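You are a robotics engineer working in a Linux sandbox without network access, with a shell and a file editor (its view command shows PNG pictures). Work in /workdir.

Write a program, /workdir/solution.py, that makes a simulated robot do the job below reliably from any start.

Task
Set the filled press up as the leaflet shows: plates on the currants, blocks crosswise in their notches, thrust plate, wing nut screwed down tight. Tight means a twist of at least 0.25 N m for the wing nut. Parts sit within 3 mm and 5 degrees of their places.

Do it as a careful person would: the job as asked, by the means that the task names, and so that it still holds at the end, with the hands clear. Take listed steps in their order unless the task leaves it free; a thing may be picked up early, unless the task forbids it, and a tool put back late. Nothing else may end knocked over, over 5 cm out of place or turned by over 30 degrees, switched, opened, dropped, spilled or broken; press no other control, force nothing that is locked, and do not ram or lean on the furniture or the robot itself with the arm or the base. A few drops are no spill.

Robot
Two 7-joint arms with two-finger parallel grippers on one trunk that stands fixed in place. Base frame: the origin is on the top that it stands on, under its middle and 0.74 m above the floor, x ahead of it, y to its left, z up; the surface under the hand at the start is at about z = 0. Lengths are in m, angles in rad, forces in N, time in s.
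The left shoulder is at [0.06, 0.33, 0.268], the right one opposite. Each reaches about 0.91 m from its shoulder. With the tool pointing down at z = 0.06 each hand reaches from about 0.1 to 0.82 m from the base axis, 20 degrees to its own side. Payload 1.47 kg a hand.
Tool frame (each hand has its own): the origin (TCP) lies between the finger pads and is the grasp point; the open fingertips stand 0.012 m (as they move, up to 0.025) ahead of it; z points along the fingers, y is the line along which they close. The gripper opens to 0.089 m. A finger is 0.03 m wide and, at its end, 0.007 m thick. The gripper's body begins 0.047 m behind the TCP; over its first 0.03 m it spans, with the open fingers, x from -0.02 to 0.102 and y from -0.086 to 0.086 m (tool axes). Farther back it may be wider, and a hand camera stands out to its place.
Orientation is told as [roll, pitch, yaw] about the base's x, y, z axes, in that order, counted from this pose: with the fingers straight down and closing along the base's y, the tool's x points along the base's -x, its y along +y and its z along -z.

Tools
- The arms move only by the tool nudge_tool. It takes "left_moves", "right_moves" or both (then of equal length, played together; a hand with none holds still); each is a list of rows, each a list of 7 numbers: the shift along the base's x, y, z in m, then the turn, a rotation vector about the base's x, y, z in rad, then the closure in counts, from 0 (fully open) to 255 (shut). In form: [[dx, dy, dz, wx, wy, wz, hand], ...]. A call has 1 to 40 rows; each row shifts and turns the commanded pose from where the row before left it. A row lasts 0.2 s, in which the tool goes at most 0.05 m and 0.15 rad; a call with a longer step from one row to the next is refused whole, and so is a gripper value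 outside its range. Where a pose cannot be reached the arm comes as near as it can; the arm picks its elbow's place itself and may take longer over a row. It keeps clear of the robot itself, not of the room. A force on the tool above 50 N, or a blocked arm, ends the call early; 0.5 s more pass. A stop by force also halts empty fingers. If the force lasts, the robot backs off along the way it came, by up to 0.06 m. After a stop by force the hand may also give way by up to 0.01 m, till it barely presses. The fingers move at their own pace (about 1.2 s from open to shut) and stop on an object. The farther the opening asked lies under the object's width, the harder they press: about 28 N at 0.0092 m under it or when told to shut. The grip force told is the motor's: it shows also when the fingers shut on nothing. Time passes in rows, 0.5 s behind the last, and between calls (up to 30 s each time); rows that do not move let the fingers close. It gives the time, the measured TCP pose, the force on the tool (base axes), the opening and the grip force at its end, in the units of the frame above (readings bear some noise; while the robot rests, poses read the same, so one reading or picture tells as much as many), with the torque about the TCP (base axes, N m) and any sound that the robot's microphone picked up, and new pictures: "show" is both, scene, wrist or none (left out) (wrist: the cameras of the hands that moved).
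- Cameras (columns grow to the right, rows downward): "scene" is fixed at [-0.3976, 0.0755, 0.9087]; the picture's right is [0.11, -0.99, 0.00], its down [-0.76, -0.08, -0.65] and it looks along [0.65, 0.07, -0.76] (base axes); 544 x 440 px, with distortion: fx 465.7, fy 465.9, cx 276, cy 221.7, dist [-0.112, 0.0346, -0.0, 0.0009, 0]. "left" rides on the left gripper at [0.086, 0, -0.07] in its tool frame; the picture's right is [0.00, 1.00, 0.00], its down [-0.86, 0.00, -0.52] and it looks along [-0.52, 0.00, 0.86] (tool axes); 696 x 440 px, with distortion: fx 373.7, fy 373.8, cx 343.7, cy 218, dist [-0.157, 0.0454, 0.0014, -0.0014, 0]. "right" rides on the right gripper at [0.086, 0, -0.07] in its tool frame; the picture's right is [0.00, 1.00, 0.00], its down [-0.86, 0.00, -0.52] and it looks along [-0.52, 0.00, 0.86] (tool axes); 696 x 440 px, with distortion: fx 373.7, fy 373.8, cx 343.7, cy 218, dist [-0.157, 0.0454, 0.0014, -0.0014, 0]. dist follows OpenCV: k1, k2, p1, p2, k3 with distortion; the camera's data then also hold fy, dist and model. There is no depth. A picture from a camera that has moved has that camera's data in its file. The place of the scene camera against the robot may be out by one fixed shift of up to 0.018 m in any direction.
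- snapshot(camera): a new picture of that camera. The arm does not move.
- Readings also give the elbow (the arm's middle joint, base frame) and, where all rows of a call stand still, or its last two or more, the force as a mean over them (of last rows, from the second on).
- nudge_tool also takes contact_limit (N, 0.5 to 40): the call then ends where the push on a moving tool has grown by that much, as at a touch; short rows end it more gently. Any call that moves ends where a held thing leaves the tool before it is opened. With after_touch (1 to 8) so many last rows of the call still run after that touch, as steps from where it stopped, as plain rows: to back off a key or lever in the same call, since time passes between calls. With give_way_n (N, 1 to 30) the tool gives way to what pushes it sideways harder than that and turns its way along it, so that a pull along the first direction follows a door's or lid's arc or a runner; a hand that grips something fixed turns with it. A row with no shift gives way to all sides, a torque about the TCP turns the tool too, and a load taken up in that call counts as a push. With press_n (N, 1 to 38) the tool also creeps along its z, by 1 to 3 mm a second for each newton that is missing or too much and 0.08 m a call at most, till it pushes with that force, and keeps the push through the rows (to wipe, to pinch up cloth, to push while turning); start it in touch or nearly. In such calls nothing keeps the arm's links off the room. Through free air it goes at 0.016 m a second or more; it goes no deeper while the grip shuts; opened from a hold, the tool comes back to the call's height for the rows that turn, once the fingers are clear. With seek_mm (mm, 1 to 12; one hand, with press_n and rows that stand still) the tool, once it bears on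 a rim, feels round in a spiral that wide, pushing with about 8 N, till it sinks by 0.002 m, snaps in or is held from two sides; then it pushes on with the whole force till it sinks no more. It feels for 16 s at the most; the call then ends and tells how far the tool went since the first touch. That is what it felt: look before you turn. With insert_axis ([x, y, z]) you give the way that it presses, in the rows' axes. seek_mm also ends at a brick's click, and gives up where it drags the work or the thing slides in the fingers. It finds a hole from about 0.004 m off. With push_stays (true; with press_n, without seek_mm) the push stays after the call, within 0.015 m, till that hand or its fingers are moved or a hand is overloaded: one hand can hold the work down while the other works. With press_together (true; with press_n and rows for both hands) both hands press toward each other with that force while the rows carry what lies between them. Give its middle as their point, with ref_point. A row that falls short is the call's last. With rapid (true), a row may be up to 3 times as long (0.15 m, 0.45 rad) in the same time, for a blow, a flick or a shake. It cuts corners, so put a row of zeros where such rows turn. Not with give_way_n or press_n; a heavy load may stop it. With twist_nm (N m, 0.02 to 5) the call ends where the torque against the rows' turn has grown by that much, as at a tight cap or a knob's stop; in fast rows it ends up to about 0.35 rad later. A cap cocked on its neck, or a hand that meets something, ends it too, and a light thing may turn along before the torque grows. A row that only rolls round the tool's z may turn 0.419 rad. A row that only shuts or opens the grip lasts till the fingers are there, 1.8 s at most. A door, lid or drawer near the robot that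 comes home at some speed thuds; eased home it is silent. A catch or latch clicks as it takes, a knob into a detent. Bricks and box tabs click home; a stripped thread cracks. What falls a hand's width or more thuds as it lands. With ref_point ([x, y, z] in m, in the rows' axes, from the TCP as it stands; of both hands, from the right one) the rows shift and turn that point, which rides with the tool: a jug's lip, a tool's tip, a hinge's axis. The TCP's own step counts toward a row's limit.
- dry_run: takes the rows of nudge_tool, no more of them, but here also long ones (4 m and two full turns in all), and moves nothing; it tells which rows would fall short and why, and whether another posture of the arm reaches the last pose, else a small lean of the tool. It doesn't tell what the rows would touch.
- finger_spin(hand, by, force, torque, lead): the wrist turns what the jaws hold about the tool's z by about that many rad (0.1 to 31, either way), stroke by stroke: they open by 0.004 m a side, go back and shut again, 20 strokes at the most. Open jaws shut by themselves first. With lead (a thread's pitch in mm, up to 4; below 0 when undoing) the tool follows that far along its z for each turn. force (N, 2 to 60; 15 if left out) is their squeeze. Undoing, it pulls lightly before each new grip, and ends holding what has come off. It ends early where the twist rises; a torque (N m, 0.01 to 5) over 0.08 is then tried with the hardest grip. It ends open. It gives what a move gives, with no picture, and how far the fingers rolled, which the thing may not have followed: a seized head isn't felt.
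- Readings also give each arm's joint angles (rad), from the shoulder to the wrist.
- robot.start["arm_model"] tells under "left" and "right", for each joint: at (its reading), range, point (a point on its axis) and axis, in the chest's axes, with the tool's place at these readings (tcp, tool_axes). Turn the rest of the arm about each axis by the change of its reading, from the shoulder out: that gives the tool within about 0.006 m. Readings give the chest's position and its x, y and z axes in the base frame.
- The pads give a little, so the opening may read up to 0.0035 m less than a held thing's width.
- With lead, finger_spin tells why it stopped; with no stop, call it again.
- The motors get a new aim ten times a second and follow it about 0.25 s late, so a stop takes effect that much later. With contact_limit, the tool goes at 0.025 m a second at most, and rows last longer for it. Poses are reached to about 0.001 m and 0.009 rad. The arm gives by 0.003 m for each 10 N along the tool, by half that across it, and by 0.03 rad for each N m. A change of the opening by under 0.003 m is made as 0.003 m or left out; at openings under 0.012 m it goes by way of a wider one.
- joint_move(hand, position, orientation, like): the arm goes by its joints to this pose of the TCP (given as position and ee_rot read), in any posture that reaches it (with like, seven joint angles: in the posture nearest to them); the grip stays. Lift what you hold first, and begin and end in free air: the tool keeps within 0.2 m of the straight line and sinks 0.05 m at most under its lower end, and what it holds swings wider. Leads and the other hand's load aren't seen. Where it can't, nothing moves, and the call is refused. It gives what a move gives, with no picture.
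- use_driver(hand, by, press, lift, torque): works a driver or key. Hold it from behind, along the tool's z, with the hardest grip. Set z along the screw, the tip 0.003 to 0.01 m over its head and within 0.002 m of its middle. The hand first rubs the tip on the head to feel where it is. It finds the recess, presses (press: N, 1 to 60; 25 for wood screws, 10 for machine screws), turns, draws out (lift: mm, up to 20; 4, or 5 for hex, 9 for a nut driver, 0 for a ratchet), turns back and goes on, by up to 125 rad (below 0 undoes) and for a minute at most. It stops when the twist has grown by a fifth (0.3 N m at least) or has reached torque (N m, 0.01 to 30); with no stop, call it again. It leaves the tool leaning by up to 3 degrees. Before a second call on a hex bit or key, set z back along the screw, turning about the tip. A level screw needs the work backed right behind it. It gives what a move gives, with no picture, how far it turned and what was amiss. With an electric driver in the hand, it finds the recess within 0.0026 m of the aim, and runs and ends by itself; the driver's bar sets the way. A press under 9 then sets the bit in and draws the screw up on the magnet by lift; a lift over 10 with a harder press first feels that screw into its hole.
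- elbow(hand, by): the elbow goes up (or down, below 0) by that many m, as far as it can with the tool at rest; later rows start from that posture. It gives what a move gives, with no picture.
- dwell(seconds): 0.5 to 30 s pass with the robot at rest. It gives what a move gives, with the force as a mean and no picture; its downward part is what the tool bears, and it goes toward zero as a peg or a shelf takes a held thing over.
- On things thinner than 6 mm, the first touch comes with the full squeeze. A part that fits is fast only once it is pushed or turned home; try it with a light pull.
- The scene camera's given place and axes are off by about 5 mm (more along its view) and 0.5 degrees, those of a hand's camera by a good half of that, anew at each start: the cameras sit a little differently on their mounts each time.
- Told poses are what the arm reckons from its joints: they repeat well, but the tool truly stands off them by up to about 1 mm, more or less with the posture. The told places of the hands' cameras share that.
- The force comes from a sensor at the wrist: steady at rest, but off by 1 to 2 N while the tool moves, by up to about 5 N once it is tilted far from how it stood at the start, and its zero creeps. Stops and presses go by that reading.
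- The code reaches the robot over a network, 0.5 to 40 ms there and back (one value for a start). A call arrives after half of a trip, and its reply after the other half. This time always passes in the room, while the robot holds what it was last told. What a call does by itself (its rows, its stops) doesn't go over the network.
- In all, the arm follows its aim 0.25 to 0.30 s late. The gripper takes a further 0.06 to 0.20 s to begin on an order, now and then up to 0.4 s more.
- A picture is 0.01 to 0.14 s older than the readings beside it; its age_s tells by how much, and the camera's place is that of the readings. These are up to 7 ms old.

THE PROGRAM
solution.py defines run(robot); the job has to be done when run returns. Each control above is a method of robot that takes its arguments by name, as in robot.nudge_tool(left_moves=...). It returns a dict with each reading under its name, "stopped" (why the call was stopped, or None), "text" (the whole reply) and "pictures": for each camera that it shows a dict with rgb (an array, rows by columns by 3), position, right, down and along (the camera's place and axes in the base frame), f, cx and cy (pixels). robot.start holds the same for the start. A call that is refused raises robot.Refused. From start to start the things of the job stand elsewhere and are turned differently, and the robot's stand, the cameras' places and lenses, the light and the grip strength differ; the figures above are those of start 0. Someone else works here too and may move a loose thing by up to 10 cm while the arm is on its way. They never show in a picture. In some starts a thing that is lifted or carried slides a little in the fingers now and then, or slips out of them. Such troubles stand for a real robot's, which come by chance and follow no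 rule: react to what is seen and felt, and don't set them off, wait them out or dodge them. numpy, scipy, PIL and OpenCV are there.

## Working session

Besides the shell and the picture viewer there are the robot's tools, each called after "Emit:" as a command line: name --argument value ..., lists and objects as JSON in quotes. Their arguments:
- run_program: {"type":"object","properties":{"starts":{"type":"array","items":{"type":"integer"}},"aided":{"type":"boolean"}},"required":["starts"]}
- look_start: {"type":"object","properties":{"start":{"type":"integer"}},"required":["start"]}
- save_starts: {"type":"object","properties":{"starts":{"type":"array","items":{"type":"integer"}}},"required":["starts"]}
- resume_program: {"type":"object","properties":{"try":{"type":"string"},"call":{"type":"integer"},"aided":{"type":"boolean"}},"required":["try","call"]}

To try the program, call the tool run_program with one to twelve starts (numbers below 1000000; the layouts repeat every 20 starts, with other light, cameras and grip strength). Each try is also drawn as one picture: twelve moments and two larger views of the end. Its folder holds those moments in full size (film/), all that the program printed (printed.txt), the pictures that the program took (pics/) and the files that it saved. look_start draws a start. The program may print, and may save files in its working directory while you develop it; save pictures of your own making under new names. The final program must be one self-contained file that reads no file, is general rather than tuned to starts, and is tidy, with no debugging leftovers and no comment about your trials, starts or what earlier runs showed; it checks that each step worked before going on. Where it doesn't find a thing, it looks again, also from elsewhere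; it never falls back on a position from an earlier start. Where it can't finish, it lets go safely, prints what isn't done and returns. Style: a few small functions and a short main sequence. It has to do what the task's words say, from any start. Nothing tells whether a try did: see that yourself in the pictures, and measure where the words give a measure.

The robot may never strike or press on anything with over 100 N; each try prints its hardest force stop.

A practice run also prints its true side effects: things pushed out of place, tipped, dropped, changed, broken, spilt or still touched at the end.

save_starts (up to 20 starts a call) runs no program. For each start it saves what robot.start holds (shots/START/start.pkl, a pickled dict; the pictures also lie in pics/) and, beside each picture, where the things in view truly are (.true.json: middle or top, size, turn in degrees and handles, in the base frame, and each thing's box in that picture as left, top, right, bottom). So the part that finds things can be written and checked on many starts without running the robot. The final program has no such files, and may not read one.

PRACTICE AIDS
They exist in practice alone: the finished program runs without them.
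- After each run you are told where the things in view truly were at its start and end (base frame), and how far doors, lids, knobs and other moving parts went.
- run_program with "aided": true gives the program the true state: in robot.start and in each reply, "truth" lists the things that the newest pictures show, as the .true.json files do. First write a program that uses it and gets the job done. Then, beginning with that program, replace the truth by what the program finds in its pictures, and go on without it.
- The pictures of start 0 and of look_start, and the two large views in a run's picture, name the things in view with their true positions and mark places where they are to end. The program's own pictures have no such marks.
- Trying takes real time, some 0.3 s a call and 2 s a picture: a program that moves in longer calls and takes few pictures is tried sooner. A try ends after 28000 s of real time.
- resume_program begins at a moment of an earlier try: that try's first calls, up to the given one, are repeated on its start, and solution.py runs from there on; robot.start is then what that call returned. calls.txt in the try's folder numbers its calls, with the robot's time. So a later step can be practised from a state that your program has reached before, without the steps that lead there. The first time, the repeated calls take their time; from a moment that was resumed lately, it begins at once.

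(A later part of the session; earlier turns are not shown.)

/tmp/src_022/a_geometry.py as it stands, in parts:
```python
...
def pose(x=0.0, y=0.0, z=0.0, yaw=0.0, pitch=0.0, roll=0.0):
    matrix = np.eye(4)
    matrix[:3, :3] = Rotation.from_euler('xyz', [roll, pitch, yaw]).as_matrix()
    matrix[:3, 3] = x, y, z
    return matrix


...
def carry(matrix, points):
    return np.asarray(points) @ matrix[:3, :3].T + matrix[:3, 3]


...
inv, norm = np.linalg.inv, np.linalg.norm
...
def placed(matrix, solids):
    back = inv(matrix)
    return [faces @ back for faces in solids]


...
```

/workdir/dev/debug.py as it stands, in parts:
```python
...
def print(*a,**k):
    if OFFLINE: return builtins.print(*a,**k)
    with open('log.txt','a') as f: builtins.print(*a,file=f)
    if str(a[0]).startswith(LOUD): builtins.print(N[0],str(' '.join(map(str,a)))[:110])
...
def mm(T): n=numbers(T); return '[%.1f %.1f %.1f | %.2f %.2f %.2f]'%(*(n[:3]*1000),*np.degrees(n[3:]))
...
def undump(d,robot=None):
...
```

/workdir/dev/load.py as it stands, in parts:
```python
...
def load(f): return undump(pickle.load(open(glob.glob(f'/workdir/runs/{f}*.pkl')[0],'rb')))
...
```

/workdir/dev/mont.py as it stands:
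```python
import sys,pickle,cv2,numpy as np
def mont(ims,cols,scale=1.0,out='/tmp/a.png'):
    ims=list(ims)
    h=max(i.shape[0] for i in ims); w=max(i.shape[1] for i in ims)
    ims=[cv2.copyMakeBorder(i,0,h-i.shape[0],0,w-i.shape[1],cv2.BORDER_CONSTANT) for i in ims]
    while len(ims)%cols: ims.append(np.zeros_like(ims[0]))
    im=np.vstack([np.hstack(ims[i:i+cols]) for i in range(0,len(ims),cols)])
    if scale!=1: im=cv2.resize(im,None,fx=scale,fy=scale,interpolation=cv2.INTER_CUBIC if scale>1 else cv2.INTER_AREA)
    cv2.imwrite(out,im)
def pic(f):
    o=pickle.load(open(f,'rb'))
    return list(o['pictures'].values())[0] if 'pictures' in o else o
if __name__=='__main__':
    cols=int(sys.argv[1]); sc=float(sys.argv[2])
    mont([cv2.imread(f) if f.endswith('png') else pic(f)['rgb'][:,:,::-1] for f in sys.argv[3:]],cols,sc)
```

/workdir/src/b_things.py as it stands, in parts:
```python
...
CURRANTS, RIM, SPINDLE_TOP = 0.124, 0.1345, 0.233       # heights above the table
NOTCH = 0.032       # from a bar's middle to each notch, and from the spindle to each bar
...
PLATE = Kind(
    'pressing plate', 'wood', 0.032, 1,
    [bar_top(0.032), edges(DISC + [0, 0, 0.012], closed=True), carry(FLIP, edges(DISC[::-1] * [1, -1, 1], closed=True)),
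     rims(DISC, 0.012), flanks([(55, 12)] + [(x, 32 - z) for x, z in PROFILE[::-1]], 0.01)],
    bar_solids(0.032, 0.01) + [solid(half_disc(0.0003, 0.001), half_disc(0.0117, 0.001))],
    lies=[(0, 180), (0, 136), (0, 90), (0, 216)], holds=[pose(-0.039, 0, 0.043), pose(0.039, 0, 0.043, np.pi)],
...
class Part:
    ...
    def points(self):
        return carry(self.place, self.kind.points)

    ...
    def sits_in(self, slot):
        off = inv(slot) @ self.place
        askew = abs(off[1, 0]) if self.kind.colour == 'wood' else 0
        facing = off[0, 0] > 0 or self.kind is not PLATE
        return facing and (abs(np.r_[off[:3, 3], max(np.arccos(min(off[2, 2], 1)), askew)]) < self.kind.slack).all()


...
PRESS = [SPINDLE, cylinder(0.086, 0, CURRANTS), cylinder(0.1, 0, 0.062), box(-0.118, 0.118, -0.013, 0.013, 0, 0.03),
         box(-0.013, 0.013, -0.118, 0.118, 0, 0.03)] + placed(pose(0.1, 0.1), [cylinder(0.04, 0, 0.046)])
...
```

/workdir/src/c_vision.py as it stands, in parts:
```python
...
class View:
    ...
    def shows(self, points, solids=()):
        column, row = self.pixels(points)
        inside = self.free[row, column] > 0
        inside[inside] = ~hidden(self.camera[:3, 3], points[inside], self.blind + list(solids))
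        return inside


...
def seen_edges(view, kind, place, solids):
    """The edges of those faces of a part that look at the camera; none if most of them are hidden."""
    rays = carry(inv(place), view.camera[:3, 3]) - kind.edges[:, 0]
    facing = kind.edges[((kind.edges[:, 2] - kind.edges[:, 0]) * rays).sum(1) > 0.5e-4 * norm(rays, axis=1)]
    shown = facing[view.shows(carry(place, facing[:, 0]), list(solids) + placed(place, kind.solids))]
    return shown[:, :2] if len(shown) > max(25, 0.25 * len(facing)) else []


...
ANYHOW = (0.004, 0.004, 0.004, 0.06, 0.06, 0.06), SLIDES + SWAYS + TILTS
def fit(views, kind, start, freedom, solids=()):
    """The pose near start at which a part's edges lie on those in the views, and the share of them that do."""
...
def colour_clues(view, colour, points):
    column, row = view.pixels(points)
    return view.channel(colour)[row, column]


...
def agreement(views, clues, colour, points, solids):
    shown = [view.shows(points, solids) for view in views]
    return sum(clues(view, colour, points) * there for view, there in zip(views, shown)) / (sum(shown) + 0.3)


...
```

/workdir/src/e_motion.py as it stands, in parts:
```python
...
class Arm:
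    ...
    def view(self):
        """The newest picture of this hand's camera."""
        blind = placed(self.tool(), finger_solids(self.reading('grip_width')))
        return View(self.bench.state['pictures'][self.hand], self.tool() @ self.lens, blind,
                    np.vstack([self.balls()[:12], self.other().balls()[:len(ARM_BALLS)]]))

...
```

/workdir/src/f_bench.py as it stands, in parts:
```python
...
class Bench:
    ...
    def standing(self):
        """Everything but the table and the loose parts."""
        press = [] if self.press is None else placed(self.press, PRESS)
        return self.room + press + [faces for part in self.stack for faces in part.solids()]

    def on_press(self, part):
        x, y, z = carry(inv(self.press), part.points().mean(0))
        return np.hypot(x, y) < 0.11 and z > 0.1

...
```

```bash
cd /workdir/runs/027_start162; ls | head -80; cat log.txt | cut -c1-200 | head -120
```

```text
0025_survey.pkl
0029_hover.pkl
0035_held.pkl
0037_held.pkl
0039_held.pkl
0046_placed.pkl
0050_hover.pkl
0056_held.pkl
0057_trouble.pkl
0066_examine.pkl
0070_hover.pkl
0076_held.pkl
0078_held.pkl
0080_held.pkl
0087_placed.pkl
0091_hover.pkl
0091_trouble.pkl
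0100_examine.pkl
0103_hover.pkl
0109_held.pkl
0112_held.pkl
0114_held.pkl
0121_placed.pkl
0124_hover.pkl
0124_trouble.pkl
0133_examine.pkl
0136_hover.pkl
0142_held.pkl
0144_held.pkl
0146_held.pkl
0153_placed.pkl
0156_hover.pkl
0162_held.pkl
0164_held.pkl
0166_held.pkl
0173_placed.pkl
0177_hover.pkl
0177_trouble.pkl
0186_examine.pkl
0190_hover.pkl
0196_held.pkl
0199_held.pkl
0201_held.pkl
0201_trouble.pkl
0204_held.pkl
0209_placed.pkl
0212_hover.pkl
0218_held.pkl
0220_held.pkl
0222_held.pkl
0229_placed.pkl
0238_examine.pkl
0241_hover.pkl
0247_held.pkl
0249_held.pkl
0251_held.pkl
0258_placed.pkl
0261_hover.pkl
0267_held.pkl
0269_held.pkl
0271_held.pkl
0278_placed.pkl
0287_examine.pkl
0290_hover.pkl
0296_held.pkl
0298_held.pkl
0300_held.pkl
0307_placed.pkl
0311_hover.pkl
0311_trouble.pkl
0320_examine.pkl
0323_hover.pkl
0329_held.pkl
0340_held.pkl
0342_held.pkl
0349_placed.pkl
0352_hover.pkl
0358_held.pkl
0360_held.pkl
0362_held.pkl
furniture 0.65411335 1.2752116
wall 0.8548055 [276.5 427.8 0.0 | -45.00 0.00 0.00]
press 0.95 [417.5 219.3 0.0 | 8.90 0.00 0.00] mount [4.0 -2.3 -1.5 | 0.00 0.19 -0.45]
  turned [417.5 219.3 0.0 | -135.10 0.00 0.00]
other 0.92 [0.2 1.4 -4.2 | 0.03 -0.03 -0.07]
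survey ['block', 'block', 'block', 'block', 'block', 'block', 'g nut', 'plate', 'plate', 'plate']
TAKE pressing plate [25] 2 2
  seen [542.2 449.5 -0.0 | -14.25 0.00 0.00] was off by [-0.2 0.8 -0.0 | 0.00 0.00 0.00]
  closed False 0.0201 0.02
  held [-38.3 -0.2 -42.8 | 179.96 -0.30 -0.03] share 0.81
  held [-38.3 -0.2 -42.8 | 179.91 -0.21 -0.00] share 0.84
  held [-38.3 -0.2 -42.8 | 179.90 -0.25 0.02] share 0.81
  drift 0.80 [-0.3 0.1 0.4 | 0.09 0.00 0.00]
  down True [0.2 0.7 -0.4 | 0.00 0.15 0.42] [-0.5 -0.2  0.7] [ 0.06 -0.04  0.  ] [42]
  drift 0.90 [0.0 -0.0 0.6 | 0.00 0.00 0.00]
  lies [-0.1 32.6 123.5 | 0.16 0.01 0.02] share 0.91 [440.7 196.3 123.5 | -134.94 0.01 0.02]
TAKE pressing plate [46] 1 1
  seen [433.2 385.9 -0.0 | 134.93 0.00 0.00] was off by [0.4 -0.6 -0.0 | -0.08 0.00 0.00]
  closed False 0.0201 0.02
  held [-38.1 -0.1 -43.0 | -0.04 -0.44 0.18] share 0.85
SLIP pressing plate [57] [433.5 430.9 139.4 | 124.39 -0.44 -5.10]
   call 57 nudge_tool stopped: stopped in row 12 (left hand): the held thing left the tool; the commanded pose is now the measured one
Trying again: the pressing plate slipped out of the fingers.
  hunted 7444 [('0.81', '[308.4 536.0 30.6 | -12.03 -0.14 135.92]'), ('0.81', '[308.4 536.0 30.6 | -12.03 -0.15 135.92]'), ('0.81', '[308.4 536.0 30.6 | -12.03 -0.15 135.91]')]
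  examined ['[394.1 241.9 119.8 | 44.86 -1.13 0.14]', '[308.4 536.0 30.6 | -12.03 -0.14 135.92]']
TAKE press block [66] 6 6
  seen [393.7 -88.1 -0.0 | -57.03 0.00 0.00] was off by [-0.1 0.3 -0.0 | 0.04 0.00 0.00]
  closed False 0.0201 0.02
  held [-37.0 -0.3 -37.8 | 0.08 -0.27 0.00] share 0.81
  held [-37.0 -0.3 -37.7 | 0.08 -0.24 0.00] share 0.88
  held [-37.1 -0.3 -37.7 | 0.06 -0.19 0.00] share 0.86
  drift 0.83 [0.1 -0.1 0.5 | 0.01 0.00 0.00]
  down True [-0.1 0.3 1.2 | 0.36 0.21 0.29] [-0.2  0.1  0.5] [ 0.01 -0.03 -0.01] [83]
  drift 0.96 [-0.1 -0.1 0.4 | -0.01 0.00 0.00]
  lies [-31.8 2.9 139.4 | -89.92 16.69 -0.02] share 0.94 [442.1 239.7 139.4 | 134.98 16.69 -0.02]
TAKE press block [87] 1 0
BRING left press block  [442.1 239.7 139.4 | 134.98 16.69 -0.02] [87]
Trying again: the press block is no longer where it was.
  hunted 20517 [('0.86', '[220.6 170.2 0.3 | -50.67 -0.46 -1.10]'), ('0.79', '[274.8 353.5 0.1 | 64.37 -0.03 0.38]'), ('0.62', '[308.5 529.5 25.5 | -12.14 0.07 132.97]')]
  examined ['[93.4 -128.7 0.0 | -5.19 0.00 0.00]', '[289.0 -140.4 -0.0 | -61.05 0.00 0.00]', '[185.0 61.3 -0.0 | 125.22 0.00 0.00]', '[220.6 170.6 0.0 | -50.86 0.00 0.00]', '[274.9 353.5 0.0 | -115.60
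TAKE press block [100] 5 5
  seen [289.2 -140.5 -0.0 | -61.13 0.00 0.00] was off by [0.2 0.1 -0.0 | -0.08 0.00 0.00]
  closed False 0.0201 0.02
  held [-37.7 -0.2 -37.6 | -0.13 -0.21 -0.01] share 0.84
  held [-37.8 -0.1 -37.6 | -0.08 -0.14 -0.01] share 0.78
  held [-39.1 -0.2 -32.9 | -0.08 6.07 -0.00] share 0.92
  drift 0.80 [0.2 0.0 0.5 | 0.02 0.00 0.00]
  down True [-0.5 1.6 17.3 | -0.17 -0.12 0.12] [-0.3  0.6  0.5] [-0.04 -0.03  0.  ] [117]
  drift 0.88 [0.3 -0.2 0.3 | 0.01 0.00 0.00]
  lies [-32.0 18.7 162.5 | -89.09 4.01 -0.49] share 0.71 [453.4 228.6 162.5 | 135.82 4.01 -0.49]
TAKE press block [121] 1 1
Trying again: the press block is no longer where it was.
  hunted 30862 [('0.87', '[427.7 252.8 158.6 | -44.40 -16.75 -0.50]'), ('0.87', '[427.7 252.8 158.6 | -44.40 -16.75 -0.45]'), ('0.87', '[427.7 252.8 158.6 | 135.61 16.75 0.47]')]
  examined ['[185.0 61.3 -0.0 | 125.22 0.00 0.00]', '[95.8 -128.8 0.0 | -5.30 0.00 0.00]', '[427.7 252.8 158.6 | -44.40 -16.75 -0.50]', '[275.1 353.0 0.0 | -115.45 0.00 0.00]', '[220.7 170.1 -0.0 | -5
TAKE press block [133] 1 1
  seen [427.5 253.1 158.3 | -44.35 -16.45 0.02] was off by [-0.5 0.1 -0.2 | 0.04 0.30 0.53]
  closed False 0.0201 0.02
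  held [-37.6 -0.1 -37.5 | -0.25 -0.01 0.05] share 0.83
  held [-37.6 -0.1 -37.5 | -0.21 -0.19 0.06] share 0.80
  held [-39.3 -0.1 -32.4 | -0.16 7.09 0.06] share 0.90
  drift 0.79 [0.2 0.2 0.6 | -0.01 0.00 0.00]
  down True [-0.8 -1.2 19.3 | 0.20 1.30 -0.09] [-0.4  0.5  0.4] [-0.04 -0.03  0.  ] [149]
  drift 0.88 [0.2 -0.1 0.4 | 0.02 0.00 0.00]
  lies [-31.4 8.5 162.5 | -89.71 2.74 1.06] share 0.55 [445.8 235.5 162.5 | 135.19 2.74 1.06]
TAKE press block [153] 1 1
  seen [444.3 237.3 161.4 | 135.55 -2.36 0.80] was off by [2.4 -0.2 -1.0 | 0.45 -5.10 -0.28]
  closed False 0.0201 0.02
  held [-37.6 0.1 -37.9 | -0.11 -1.85 -0.01] share 0.28
  held [-35.5 -0.2 -36.9 | -0.27 -6.86 0.04] share 0.36
  held [-42.2 -0.0 -38.2 | -0.02 -1.93 0.01] share 0.40
  drift 0.79 [0.1 -0.1 0.5 | -0.06 0.00 0.00]
  down True [-1.3 -0.2 18.2 | -0.17 -0.55 0.18] [0.1 0.6 0.4] [-0.02  0.   -0.02] [169]
  drift 0.78 [0.2 0.1 0.6 | -0.01 0.00 0.00]
  lies [-33.2 6.7 141.0 | -90.62 13.82 -1.00] share 0.63 [445.8 237.9 141.0 | 134.28 13.82 -1.00]
TAKE press block [173] 1 0
BRING left press block  [445.8 237.9 141.0 | 134.28 13.82 -1.00] [173]
Trying again: the press block is no longer where it was.
  hunted 26725 [('0.82', '[220.9 170.4 0.5 | 129.11 0.11 0.33]'), ('0.82', '[220.9 170.4 0.5 | -50.87 -0.16 -0.16]'), ('0.68', '[274.8 353.6 -0.1 | -115.69 0.07 -0.38]')]
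  examined ['[95.8 -128.8 0.0 | -5.30 0.00 0.00]', '[184.5 62.2 -0.0 | 125.14 0.00 0.00]', '[220.8 170.4 0.0 | -50.89 0.00 0.00]', '[274.9 353.4 0.0 | -115.65 0.00 0.00]']
TAKE press block [186] 4 4
  seen [96.0 -129.2 -0.0 | -5.31 0.00 0.00] was off by [0.2 -0.4 -0.0 | -0.01 0.00 0.00]
  closed False 0.0201 0.02
  held [-38.6 -0.2 -37.3 | -0.03 -0.02 -0.01] share 0.82
  held [-40.0 -0.2 -32.0 | 0.05 6.73 0.03] share 0.91
  held [-40.6 0.8 -32.1 | 0.36 7.41 0.06] share 0.13
Trying again: the press block cannot be made out in the fingers.
  held [-40.5 0.8 -32.2 | 0.28 7.38 0.05] share 0.14
  drift 0.00 [-0.0 -0.0 0.0 | 0.00 0.00 0.00]
  lies [-180.1 -106.7 0.1 | -45.11 0.10 -0.29] share 0.83 [469.8 422.0 0.1 | 179.79 0.10 -0.29]
TAKE press block [209] 4 4
  seen [469.6 421.8 0.1 | 179.75 0.10 -0.29] was off by [0.2 0.2 -0.0 | -0.04 0.00 0.00]
  closed False 0.0201 0.02
  held [-38.2 -0.2 -37.3 | -0.05 -0.36 0.01] share 0.82
  held [-38.3 -0.3 -37.1 | 0.13 -0.20 0.01] share 0.82
  held [-38.1 -0.1 -28.5 | -0.36 9.45 0.01] share 0.66
  drift 0.73 [0.0 -0.0 0.5 | 0.01 0.00 0.00]
  down True [-0.2 -0.4 17.5 | -0.16 0.16 0.07] [-0.5  0.6  0.3] [-0.03 -0.05 -0.02] [225]
  drift 0.91 [0.3 0.1 0.5 | 0.02 0.00 0.00]
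  lies [-33.7 0.1 141.8 | -92.96 2.06 1.36] share 0.24 [441.5 243.0 141.8 | 131.95 2.06 1.36]
  hunted 27823 [('0.98', '[318.7 368.6 23.6 | -58.17 14.05 69.35]'), ('0.98', '[318.7 368.6 23.6 | -58.18 14.08 69.33]'), ('0.98', '[300.7 355.0 31.8 | 121.84 -14.08 110.63]')]
  examined ['[184.5 62.2 -0.0 | 125.14 0.00 0.00]', '[318.7 368.6 23.6 | -58.17 14.05 69.35]', '[220.3 170.2 -0.0 | -50.86 0.00 0.00]', '[274.7 353.8 0.0 | -114.98 0.00 0.00]', '[560.7 536.3 0.0 | 139
TAKE press block [238] 5 4
  seen [560.7 536.8 0.0 | 138.89 0.00 0.00] was off by [0.3 -0.4 -0.0 | -0.14 0.00 0.00]
  closed False 0.0201 0.02
  held [-37.3 -0.2 -38.2 | -0.02 -0.27 -0.01] share 0.84
  held [-37.4 -0.2 -38.1 | -0.03 -0.13 -0.02] share 0.83
  held [-39.4 -0.1 -31.0 | -0.01 9.38 0.40] share 0.96
  drift 0.82 [0.0 0.1 0.5 | -0.04 0.00 0.00]
  down True [-0.6 0.4 15.4 | -0.24 -0.13 0.01] [-0.3  0.5  0.1] [-0.05 -0.04 -0.01] [254]
  drift 0.87 [0.2 -0.2 0.3 | -0.01 0.00 0.00]
  lies [-30.9 3.4 166.8 | -89.50 12.72 1.60] share 0.91 [441.9 238.7 166.8 | 135.41 12.72 1.60]
TAKE press block [258] 1 1
  seen [441.8 239.1 166.5 | 135.39 12.42 1.15] was off by [0.4 -0.2 -0.2 | -0.01 -0.30 -0.44]
  closed False 0.0201 0.02
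  held [-37.7 -0.2 -36.6 | -0.13 -0.14 0.01] share 0.78
  held [-37.7 -0.2 -36.6 | -0.13 -0.20 0.01] share 0.84
  held [-39.4 -0.1 -30.1 | 0.07 8.67 0.63] share 0.88
  drift 0.79 [0.2 0.0 0.6 | -0.06 0.00 0.00]
  down True [0.3 -0.0 12.1 | 0.13 0.08 -0.00] [-0.4  0.5  0.1] [-0.05 -0.04 -0.01] [274]
  drift 0.94 [0.1 -0.0 0.3 | 0.01 0.00 0.00]
```

View /workdir/runs/027_start162/film.png

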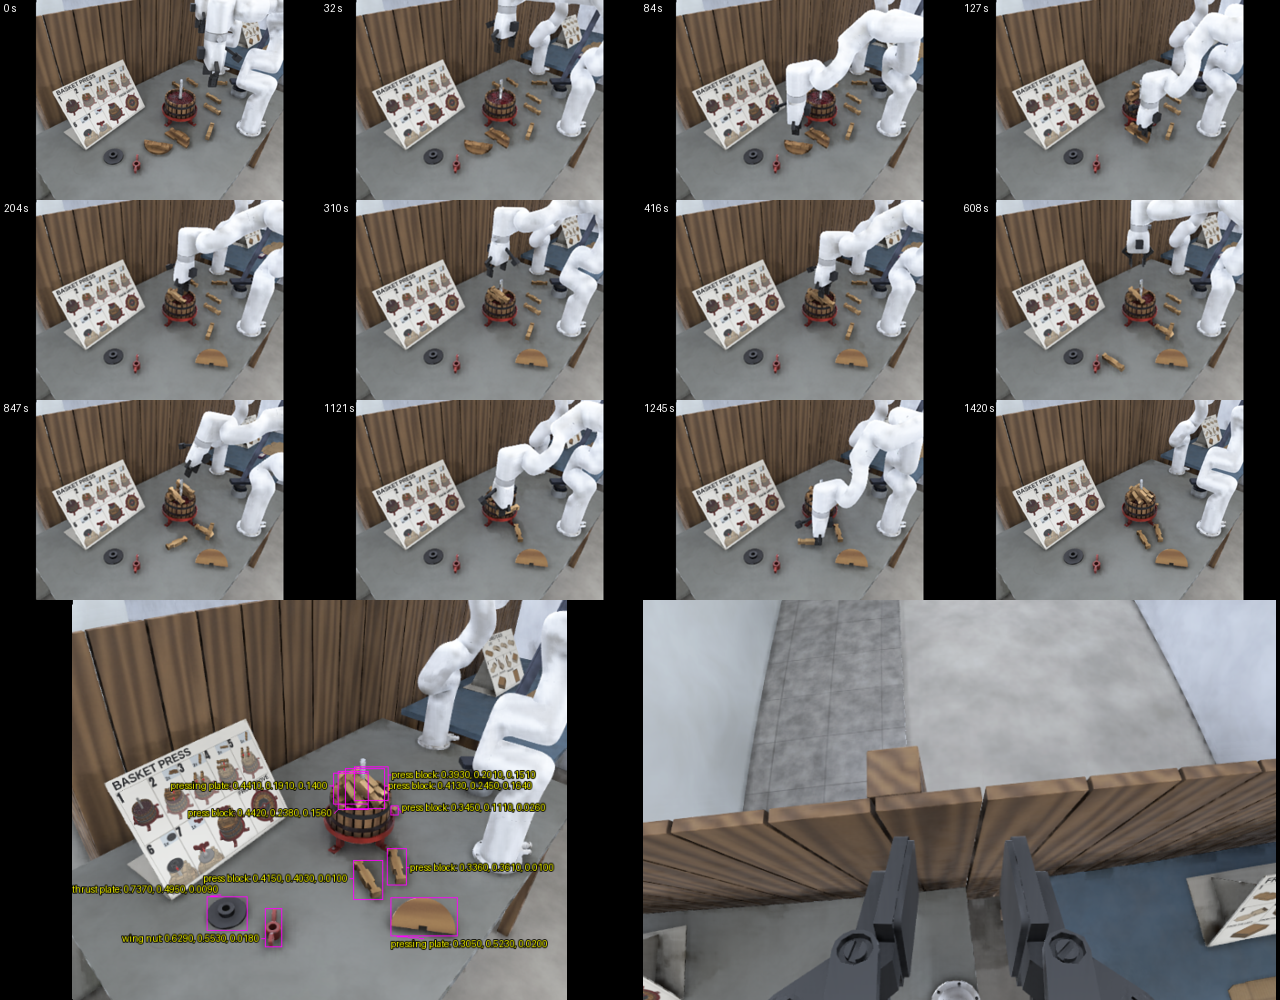

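```bash
cd /workdir; cat dev/load.py; cat dev/edit.py; cat > /tmp/g.py <<'E'
exec(open('/workdir/dev/load.py').read())
b=load('027_start162/0066_e')
print([ (p.kind.name,mm(p.place),p.sure) for p in b.loose], [mm(p.place) for p in b.stack])
slots=[b.press @ pose(z=CURRANTS, yaw=half) @ pose(y=NOTCH) for half in (0,np.pi)]
sol=b.standing()
for s in slots:
    so=b.room+placed(b.press,PRESS) if b.stack[0].sits_in(s) else sol
    pl,sh=fit(b.views,PLATE,s,ANYHOW,so)
    print(mm(pl),sh,[len(seen_edges(v,PLATE,pl,so)) for v in b.views], agreement(b.views,colour_clues,'wood',carry(pl,PLATE.points),so).mean())
E
python3 /tmp/g.py
```

```text
import warnings; warnings.simplefilter("ignore")
import glob,sys,pickle,json,time
sys.path.insert(0,'/workdir/dev')
for _f in sorted(glob.glob('/workdir/src/*.py')): exec(compile(open(_f).read(),_f,'exec'))
from mont import mont,pic
np.set_printoptions(precision=4,suppress=True,linewidth=200)
def start(i): return pickle.load(open(f'/workdir/shots/{i}/start.pkl','rb'))
def truth(i):
    T={}
    for c in ('scene','left','right'):
        for t in json.load(open(f'/workdir/shots/{i}/pics/000_{c}.true.json'))['things']: T[(t['name'],tuple(np.round(t['centre'],2)))]=t
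    return list(T.values())
def startviews(s):
    B={}
    for h in ('left','right'):
        c,r=Linkage(s,h).balls(np.array([s[h+'_joint angles']]),hand_balls(0.089)); B[h]=np.c_[c[0],r]
    V=[View(s['pictures']['scene'],camera_of(s['pictures']['scene']),balls=np.vstack(list(B.values())))]
    for h,o in (('left','right'),('right','left')):
        V.append(View(s['pictures'][h],camera_of(s['pictures'][h]),blind=placed(pose(*s[h+'_position'],*s[h+'_ee_rot'][::-1])@DOWN,finger_solids(0.089)),balls=np.vstack([B[h][:12],B[o]])))
    return V
def shade(V):
    im=V.picture['rgb'][:,:,::-1].copy(); h,w=im.shape[:2]; p=V.picture
    uv=np.stack(np.meshgrid(np.arange(w),np.arange(h)),-1).reshape(-1,1,2).astype(float)
    n=cv2.undistortPoints(uv,np.array([[p['f'],0,p['cx']],[0,p['fy'],p['cy']],[0,0,1]]),p['dist']).reshape(-1,2)
    m=~V.shows(carry(V.camera,np.c_[n,np.ones(len(n))]*0.3)).reshape(h,w)
    im[m,1]=np.minimum(255,im[m,1].astype(int)+50); return im
exec(open('/workdir/dev/debug.py').read())
def load(f): return undump(pickle.load(open(glob.glob(f'/workdir/runs/{f}*.pkl')[0],'rb')))
def over(view,items,crop=None,k=1.0,solids=()):
    im=view.picture['rgb'][:,:,::-1]; x0,y0,x1,y1=crop or (0,0,696,440); im=cv2.resize(im[y0:y1,x0:x1],None,fx=k,fy=k,interpolation=cv2.INTER_CUBIC)
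    for (kind,place),c in zip(items,[(0,255,0),(255,0,0),(0,255,255),(255,255,0)]*5):
        P=carry(place,kind.edges[:,0]); P=P[view.shows(P,list(solids)+placed(place,kind.solids))]
        for q in view.project(P): cv2.circle(im,tuple(((q-[x0,y0]+0.5)*k-0.5).round().astype(int)),1,c,-1)
    return im
def picview(f,mount=np.eye(4),**k):
    p=json.load(open(f+'.json')); p={a:(np.array(b) if isinstance(b,list) else b) for a,b in p.items()}; p['rgb']=cv2.imread(f+'.png')[:,:,::-1].copy()
    return View(p,camera_of(p)@mount,**k)
def edit(p,*pairs):
    p='/workdir/src/'+p; s=open(p).read()
    for a,b in pairs:
        if isinstance(a,tuple): a=s[s.index(a[0]):s.index(a[1],s.index(a[0]))]
        assert s.count(a)==1,(p,a,s.count(a)); s=s.replace(a,b)
    compile(s,p,'exec'); open(p,'w').write(s)
[('press block', '[287.2 -141.0 0.0 | -61.41 0.00 0.00]', True), ('press block', '[93.4 -128.7 0.0 | -5.19 0.00 0.00]', True), ('thrust plate', '[738.2 494.3 0.0 | 0.85 0.00 0.00]', True), ('press block', '[275.5 353.1 -0.0 | -115.62 0.00 0.00]', True), ('press block', '[393.5 -88.4 0.0 | -57.06 0.00 0.00]', True), ('press block', '[220.7 170.4 -0.0 | -50.85 0.00 0.00]', True), ('press block', '[186.4 62.9 -0.0 | 125.07 0.00 0.00]', True), ('wing nut', '[629.7 552.3 0.0 | 87.20 0.00 0.00]', True), ('pressing plate', '[433.5 430.9 0.0 | 0.00 0.00 0.00]', False)] ['[440.7 196.3 123.5 | -134.94 0.01 0.02]']
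[440.1 196.6 124.0 | -135.10 0.00 0.00] 0.0 [0, 0, 0, 0] 0.018315018315018312
[394.1 241.9 119.8 | 44.86 -1.13 0.14] 0.8448275862068966 [48, 0, 0, 0] 0.04698200350374263
```

```bash
cd /workdir; ls runs | tr '\n' ' '; cat > /tmp/g.py <<'E'
exec(open('/workdir/dev/load.py').read())
def coloured(views, part, solids):
    p=part.points(); core=0.55*p+0.45*p.mean(0)
    clues=np.concatenate([colour_clues(v, part.kind.colour, core[v.shows(core, solids)]) for v in views])
    return clues.sum()/(len(clues)+3), len(clues)
R=collections.defaultdict(list)
for f in sorted(glob.glob('/workdir/runs/02[3-7]*/*_hover.pkl')+glob.glob('/workdir/runs/02[3-7]*/*_placed.pkl')):
    if 'start162' in f: continue
    b=undump(pickle.load(open(f,'rb')))
    arm=[a for a in b.arms if a.hand in b.state['pictures']][0]; v=arm.view(); sol=b.standing()
    for p in b.loose:
        if norm((p.place-v.camera)[:3,3])<0.5 and v.shows(p.points()+[0,0,0.002],sol).mean()>0.5:
            c,n=coloured([v],p,sol); R[p.kind.name,f[-9:-4],b.on_press(p)].append((c,n,f[14:]))
for k,r in sorted(R.items()):
    r.sort(); print(k,len(r),np.percentile([x[0] for x in r],[0,2,10,50]).round(2),[(round(float(x[0]),2),x[1],x[2][:17]) for x in r[:3]])
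E
python3 /tmp/g.py
```

```text
002_start11 003_start11 004_start11 005_start11 006_start11 007_start11 008_start11 009_start11 010_start11 011_start13 011_start2 011_start31 012_start13 012_start2 013_start2 014_start2 015_start2 016_start2 017_start2 018_start22 018_start4 019_start22 019_start4 020_start0 020_start1 020_start10 020_start12 020_start3 020_start5 020_start6 020_start7 020_start8 020_start9 021_start14 021_start15 021_start16 021_start17 021_start18 021_start19 021_start22 021_start24 022_start100 022_start102 022_start105 022_start107 022_start109 022_start111 022_start113 022_start118 023_start121 023_start123 023_start126 023_start128 023_start130 023_start132 023_start137 023_start138 024_start121 026_start159 027_start160 027_start162 027_start164 027_start165 027_start167 027_start169 027_start171 027_start173 ('press block', 'hover', np.False_) 210 [0.75 0.86 0.91 0.93] [(0.75, 9, '027_start171/0072'), (0.82, 38, '023_start137/0112'), (0.83, 15, '023_start137/0155')]
('press block', 'hover', np.True_) 1 [0.93 0.93 0.93 0.93] [(0.93, 41, '027_start160/0115')]
('press block', 'laced', np.False_) 169 [0.73 0.85 0.91 0.93] [(0.73, 8, '027_start165/0068'), (0.81, 13, '023_start121/0131'), (0.83, 15, '023_start121/0168')]
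('press block', 'laced', np.True_) 96 [0.93 0.93 0.93 0.93] [(0.93, 37, '026_start159/0269'), (0.93, 37, '027_start160/0192'), (0.93, 38, '027_start160/0231')]
('pressing plate', 'hover', np.False_) 48 [0.75 0.91 0.93 0.93] [(0.75, 9, '023_start138/0026'), (0.92, 34, '023_start132/0027'), (0.92, 36, '023_start121/0028')]
('pressing plate', 'laced', np.False_) 10 [0.88 0.88 0.9  0.93] [(0.88, 22, '023_start137/0063'), (0.9, 28, '023_start138/0044'), (0.91, 31, '027_start164/0046')]
('pressing plate', 'laced', np.True_) 32 [0.93 0.93 0.93 0.93] [(0.93, 42, '023_start121/0046'), (0.93, 42, '023_start121/0068'), (0.93, 42, '023_start123/0044')]
('thrust plate', 'hover', np.False_) 31 [0.42 0.45 0.54 0.91] [(0.42, 40, '027_start173/0051'), (0.47, 40, '026_start159/0071'), (0.53, 40, '023_start123/0027')]
('thrust plate', 'laced', np.False_) 17 [0.61 0.63 0.7  0.84] [(0.61, 38, '026_start159/0068'), (0.68, 40, '027_start167/0272'), (0.72, 39, '023_start130/0107')]
('thrust plate', 'laced', np.True_) 15 [0.7  0.73 0.82 0.9 ] [(0.7, 31, '023_start130/0238'), (0.81, 37, '023_start138/0280'), (0.83, 31, '027_start167/0294')]
('wing nut', 'hover', np.False_) 39 [0.61 0.62 0.74 0.82] [(0.61, 42, '027_start160/0300'), (0.62, 42, '023_start128/0212'), (0.71, 42, '027_start169/0230')]
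('wing nut', 'laced', np.False_) 26 [0.69 0.71 0.75 0.86] [(0.69, 24, '023_start137/0297'), (0.73, 42, '026_start159/0363'), (0.75, 42, '027_start169/0247')]
('wing nut', 'laced', np.True_) 14 [0.7  0.7  0.72 0.76] [(0.7, 42, '027_start164/0406'), (0.71, 42, '027_start167/0343'), (0.72, 42, '027_start171/0278')]
```

```bash
cd /workdir/runs; grep -h "  lies" 02[367]_start*/log.txt | grep -o "share [0-9.]*" | sort | uniq -c | head -30; grep "  lies" 02[367]_start*/log.txt | grep -E "share 0\.[0-6]" | cut -c1-140; echo; grep -h "  nut " 02[367]_start*/log.txt | awk '{print $(NF-1)}' | sort | uniq -c; echo; grep -A8 -B6 "not between" 027_start164/log.txt 027_start167/log.txt | cut -c1-220
```

```text
      1 share 0.20
      1 share 0.24
      1 share 0.32
      1 share 0.35
      1 share 0.38
      1 share 0.43
      1 share 0.46
      1 share 0.55
      1 share 0.56
      1 share 0.58
      1 share 0.63
      1 share 0.71
      2 share 0.76
      5 share 0.77
      1 share 0.78
      3 share 0.79
      3 share 0.80
      5 share 0.81
      7 share 0.82
     12 share 0.83
     12 share 0.84
     16 share 0.85
      8 share 0.86
      8 share 0.87
     13 share 0.88
     12 share 0.89
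     16 share 0.90
     10 share 0.91
      7 share 0.92
     14 share 0.93
023_start138/log.txt:  lies [3.5 4.7 226.6 | -120.61 -1.53 2.20] share 0.46 [446.0 -45.4 226.6 | 59.51 -1.53 2.20]
027_start162/log.txt:  lies [-31.4 8.5 162.5 | -89.71 2.74 1.06] share 0.55 [445.8 235.5 162.5 | 135.19 2.74 1.06]
027_start162/log.txt:  lies [-33.2 6.7 141.0 | -90.62 13.82 -1.00] share 0.63 [445.8 237.9 141.0 | 134.28 13.82 -1.00]
027_start162/log.txt:  lies [-33.7 0.1 141.8 | -92.96 2.06 1.36] share 0.24 [441.5 243.0 141.8 | 131.95 2.06 1.36]
027_start162/log.txt:  lies [-32.9 5.7 142.3 | -98.25 4.96 0.52] share 0.43 [444.9 238.4 142.3 | 126.65 4.96 0.52]
027_start162/log.txt:  lies [32.1 3.2 164.8 | -90.91 -3.69 2.10] share 0.56 [397.1 194.3 164.8 | 133.99 -3.69 2.10]
027_start162/log.txt:  lies [33.1 -0.3 164.4 | -89.75 -0.14 2.11] share 0.58 [393.8 196.1 164.4 | 135.15 -0.14 2.11]
027_start162/log.txt:  lies [-36.5 0.8 144.6 | -92.80 0.01 -1.03] share 0.20 [443.9 244.5 144.6 | 132.11 0.01 -1.03]
027_start162/log.txt:  lies [-39.5 10.5 173.7 | -83.23 8.58 -0.66] share 0.35 [452.9 239.7 173.7 | 141.67 8.58 -0.66]
027_start162/log.txt:  lies [-40.3 18.6 171.0 | -83.79 6.17 -0.68] share 0.38 [459.2 234.5 171.0 | 141.12 6.17 -0.68]
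027_start162/log.txt:  lies [-39.0 3.7 175.3 | -80.86 8.21 -1.23] share 0.32 [447.8 244.2 175.3 | 144.04 8.21 -1.23]

      3 0.84
      2 0.89
      3 0.90
      2 0.91
      2 0.92
      2 0.93
      1 0.94
      3 0.95
      1 0.96
      3 0.97
      2 0.98
      4 0.99

027_start164/log.txt-  down True [-0.2 -0.5 -0.2 | -0.04 -0.11 -0.03] [0.6 0.1 0.5] [0.01 0.04 0.  ] [63]
027_start164/log.txt-  drift 0.85 [-0.1 0.1 0.5 | 0.02 0.00 0.00]
027_start164/log.txt-  lies [-0.1 -31.5 123.4 | -179.98 -0.04 0.57] share 0.93 [450.3 -8.5 123.4 | -0.15 -0.04 0.57]
027_start164/log.txt-TAKE press block [67] 6 4
027_start164/log.txt-  seen [431.3 179.6 0.0 | -70.12 0.00 0.00] was off by [-0.3 -0.7 0.0 | 0.03 0.00 0.00]
027_start164/log.txt-  closed False 0.0 0.02
027_start164/log.txt:Trying again: the press block was not between the fingers.
027_start164/log.txt-  hunted 6205 [('0.00', '[169.3 69.6 28.9 | -169.54 1.04 -4.99]'), ('0.84', '[225.6 146.4 0.1 | -105.57 -0.13 -0.08]'), ('0.49', '[185.1 94.5 48.5 | 86.97 -44.81 -7.50]')]
027_start164/log.txt-  examined ['[221.7 -280.9 -0.0 | -36.64 0.00 0.00]', '[97.9 -196.6 0.0 | 124.43 0.00 0.00]', '[129.1 32.7 0.0 | 11.21 0.00 0.00]', '[249.9 -2.7 0.0 | -130.13 0.00 0.00]', '[225.6 146.4 0.1 | -105.57
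027_start164/log.txt-TAKE press block [87] 6 4
027_start164/log.txt-  seen [251.0 -3.2 0.0 | -130.19 0.00 0.00] was off by [-0.3 1.2 0.0 | -0.06 0.00 0.00]
027_start164/log.txt-  closed False 0.0201 0.02
027_start164/log.txt-  held [-37.9 0.2 -37.7 | -0.26 -0.42 -0.01] share 0.81
027_start164/log.txt-  held [-37.8 0.2 -37.7 | -0.15 -0.56 -0.01] share 0.76
027_start164/log.txt-  held [-37.9 0.2 -37.6 | -0.19 -0.36 -0.01] share 0.82
--
027_start167/log.txt-  down True [0.3 0.2 -0.1 | 0.06 0.10 -0.11] [-0.5 -0.2  0.6] [ 0.07 -0.02  0.01] [106]
027_start167/log.txt-  drift 0.79 [0.3 -0.2 0.6 | -0.04 0.00 0.00]
027_start167/log.txt-  lies [-32.0 -0.0 145.9 | -89.98 0.57 -0.46] share 0.93 [482.6 -40.2 145.9 | 89.81 0.57 -0.46]
027_start167/log.txt-TAKE press block [110] 4 3
027_start167/log.txt-  seen [321.0 86.3 -0.0 | -11.60 0.00 0.00] was off by [-0.3 0.0 -0.0 | -0.04 0.00 0.00]
027_start167/log.txt-  closed False 0.0 0.02
027_start167/log.txt:Trying again: the press block was not between the fingers.
027_start167/log.txt-  hunted 5855 [('0.00', '[77.6 -107.8 -1.0 | -69.77 -0.70 -2.90]'), ('0.72', '[80.0 -105.6 -0.0 | -70.19 -1.06 0.17]'), ('0.73', '[80.7 -104.7 0.5 | -70.41 -0.79 0.53]')]
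027_start167/log.txt-  examined ['[194.6 -320.1 0.0 | 67.11 0.00 0.00]', '[295.8 227.4 -0.0 | -101.92 0.00 0.00]', '[364.2 169.4 -0.0 | -7.14 0.00 0.00]', '[79.9 -104.6 0.0 | 108.72 0.00 0.00]']
027_start167/log.txt-TAKE press block [132] 4 2
027_start167/log.txt-  seen [363.9 169.6 -0.0 | -7.09 0.00 0.00] was off by [-0.4 0.2 0.0 | 0.05 0.00 0.00]
027_start167/log.txt-  closed False 0.0199 0.02
027_start167/log.txt-  held [-37.9 0.0 -37.7 | -0.41 -0.43 0.02] share 0.87
027_start167/log.txt-  held [-37.9 -0.0 -37.8 | -0.40 -0.46 0.02] share 0.82
027_start167/log.txt-  held [-37.9 -0.0 -37.7 | -0.42 -0.50 0.02] share 0.86
```

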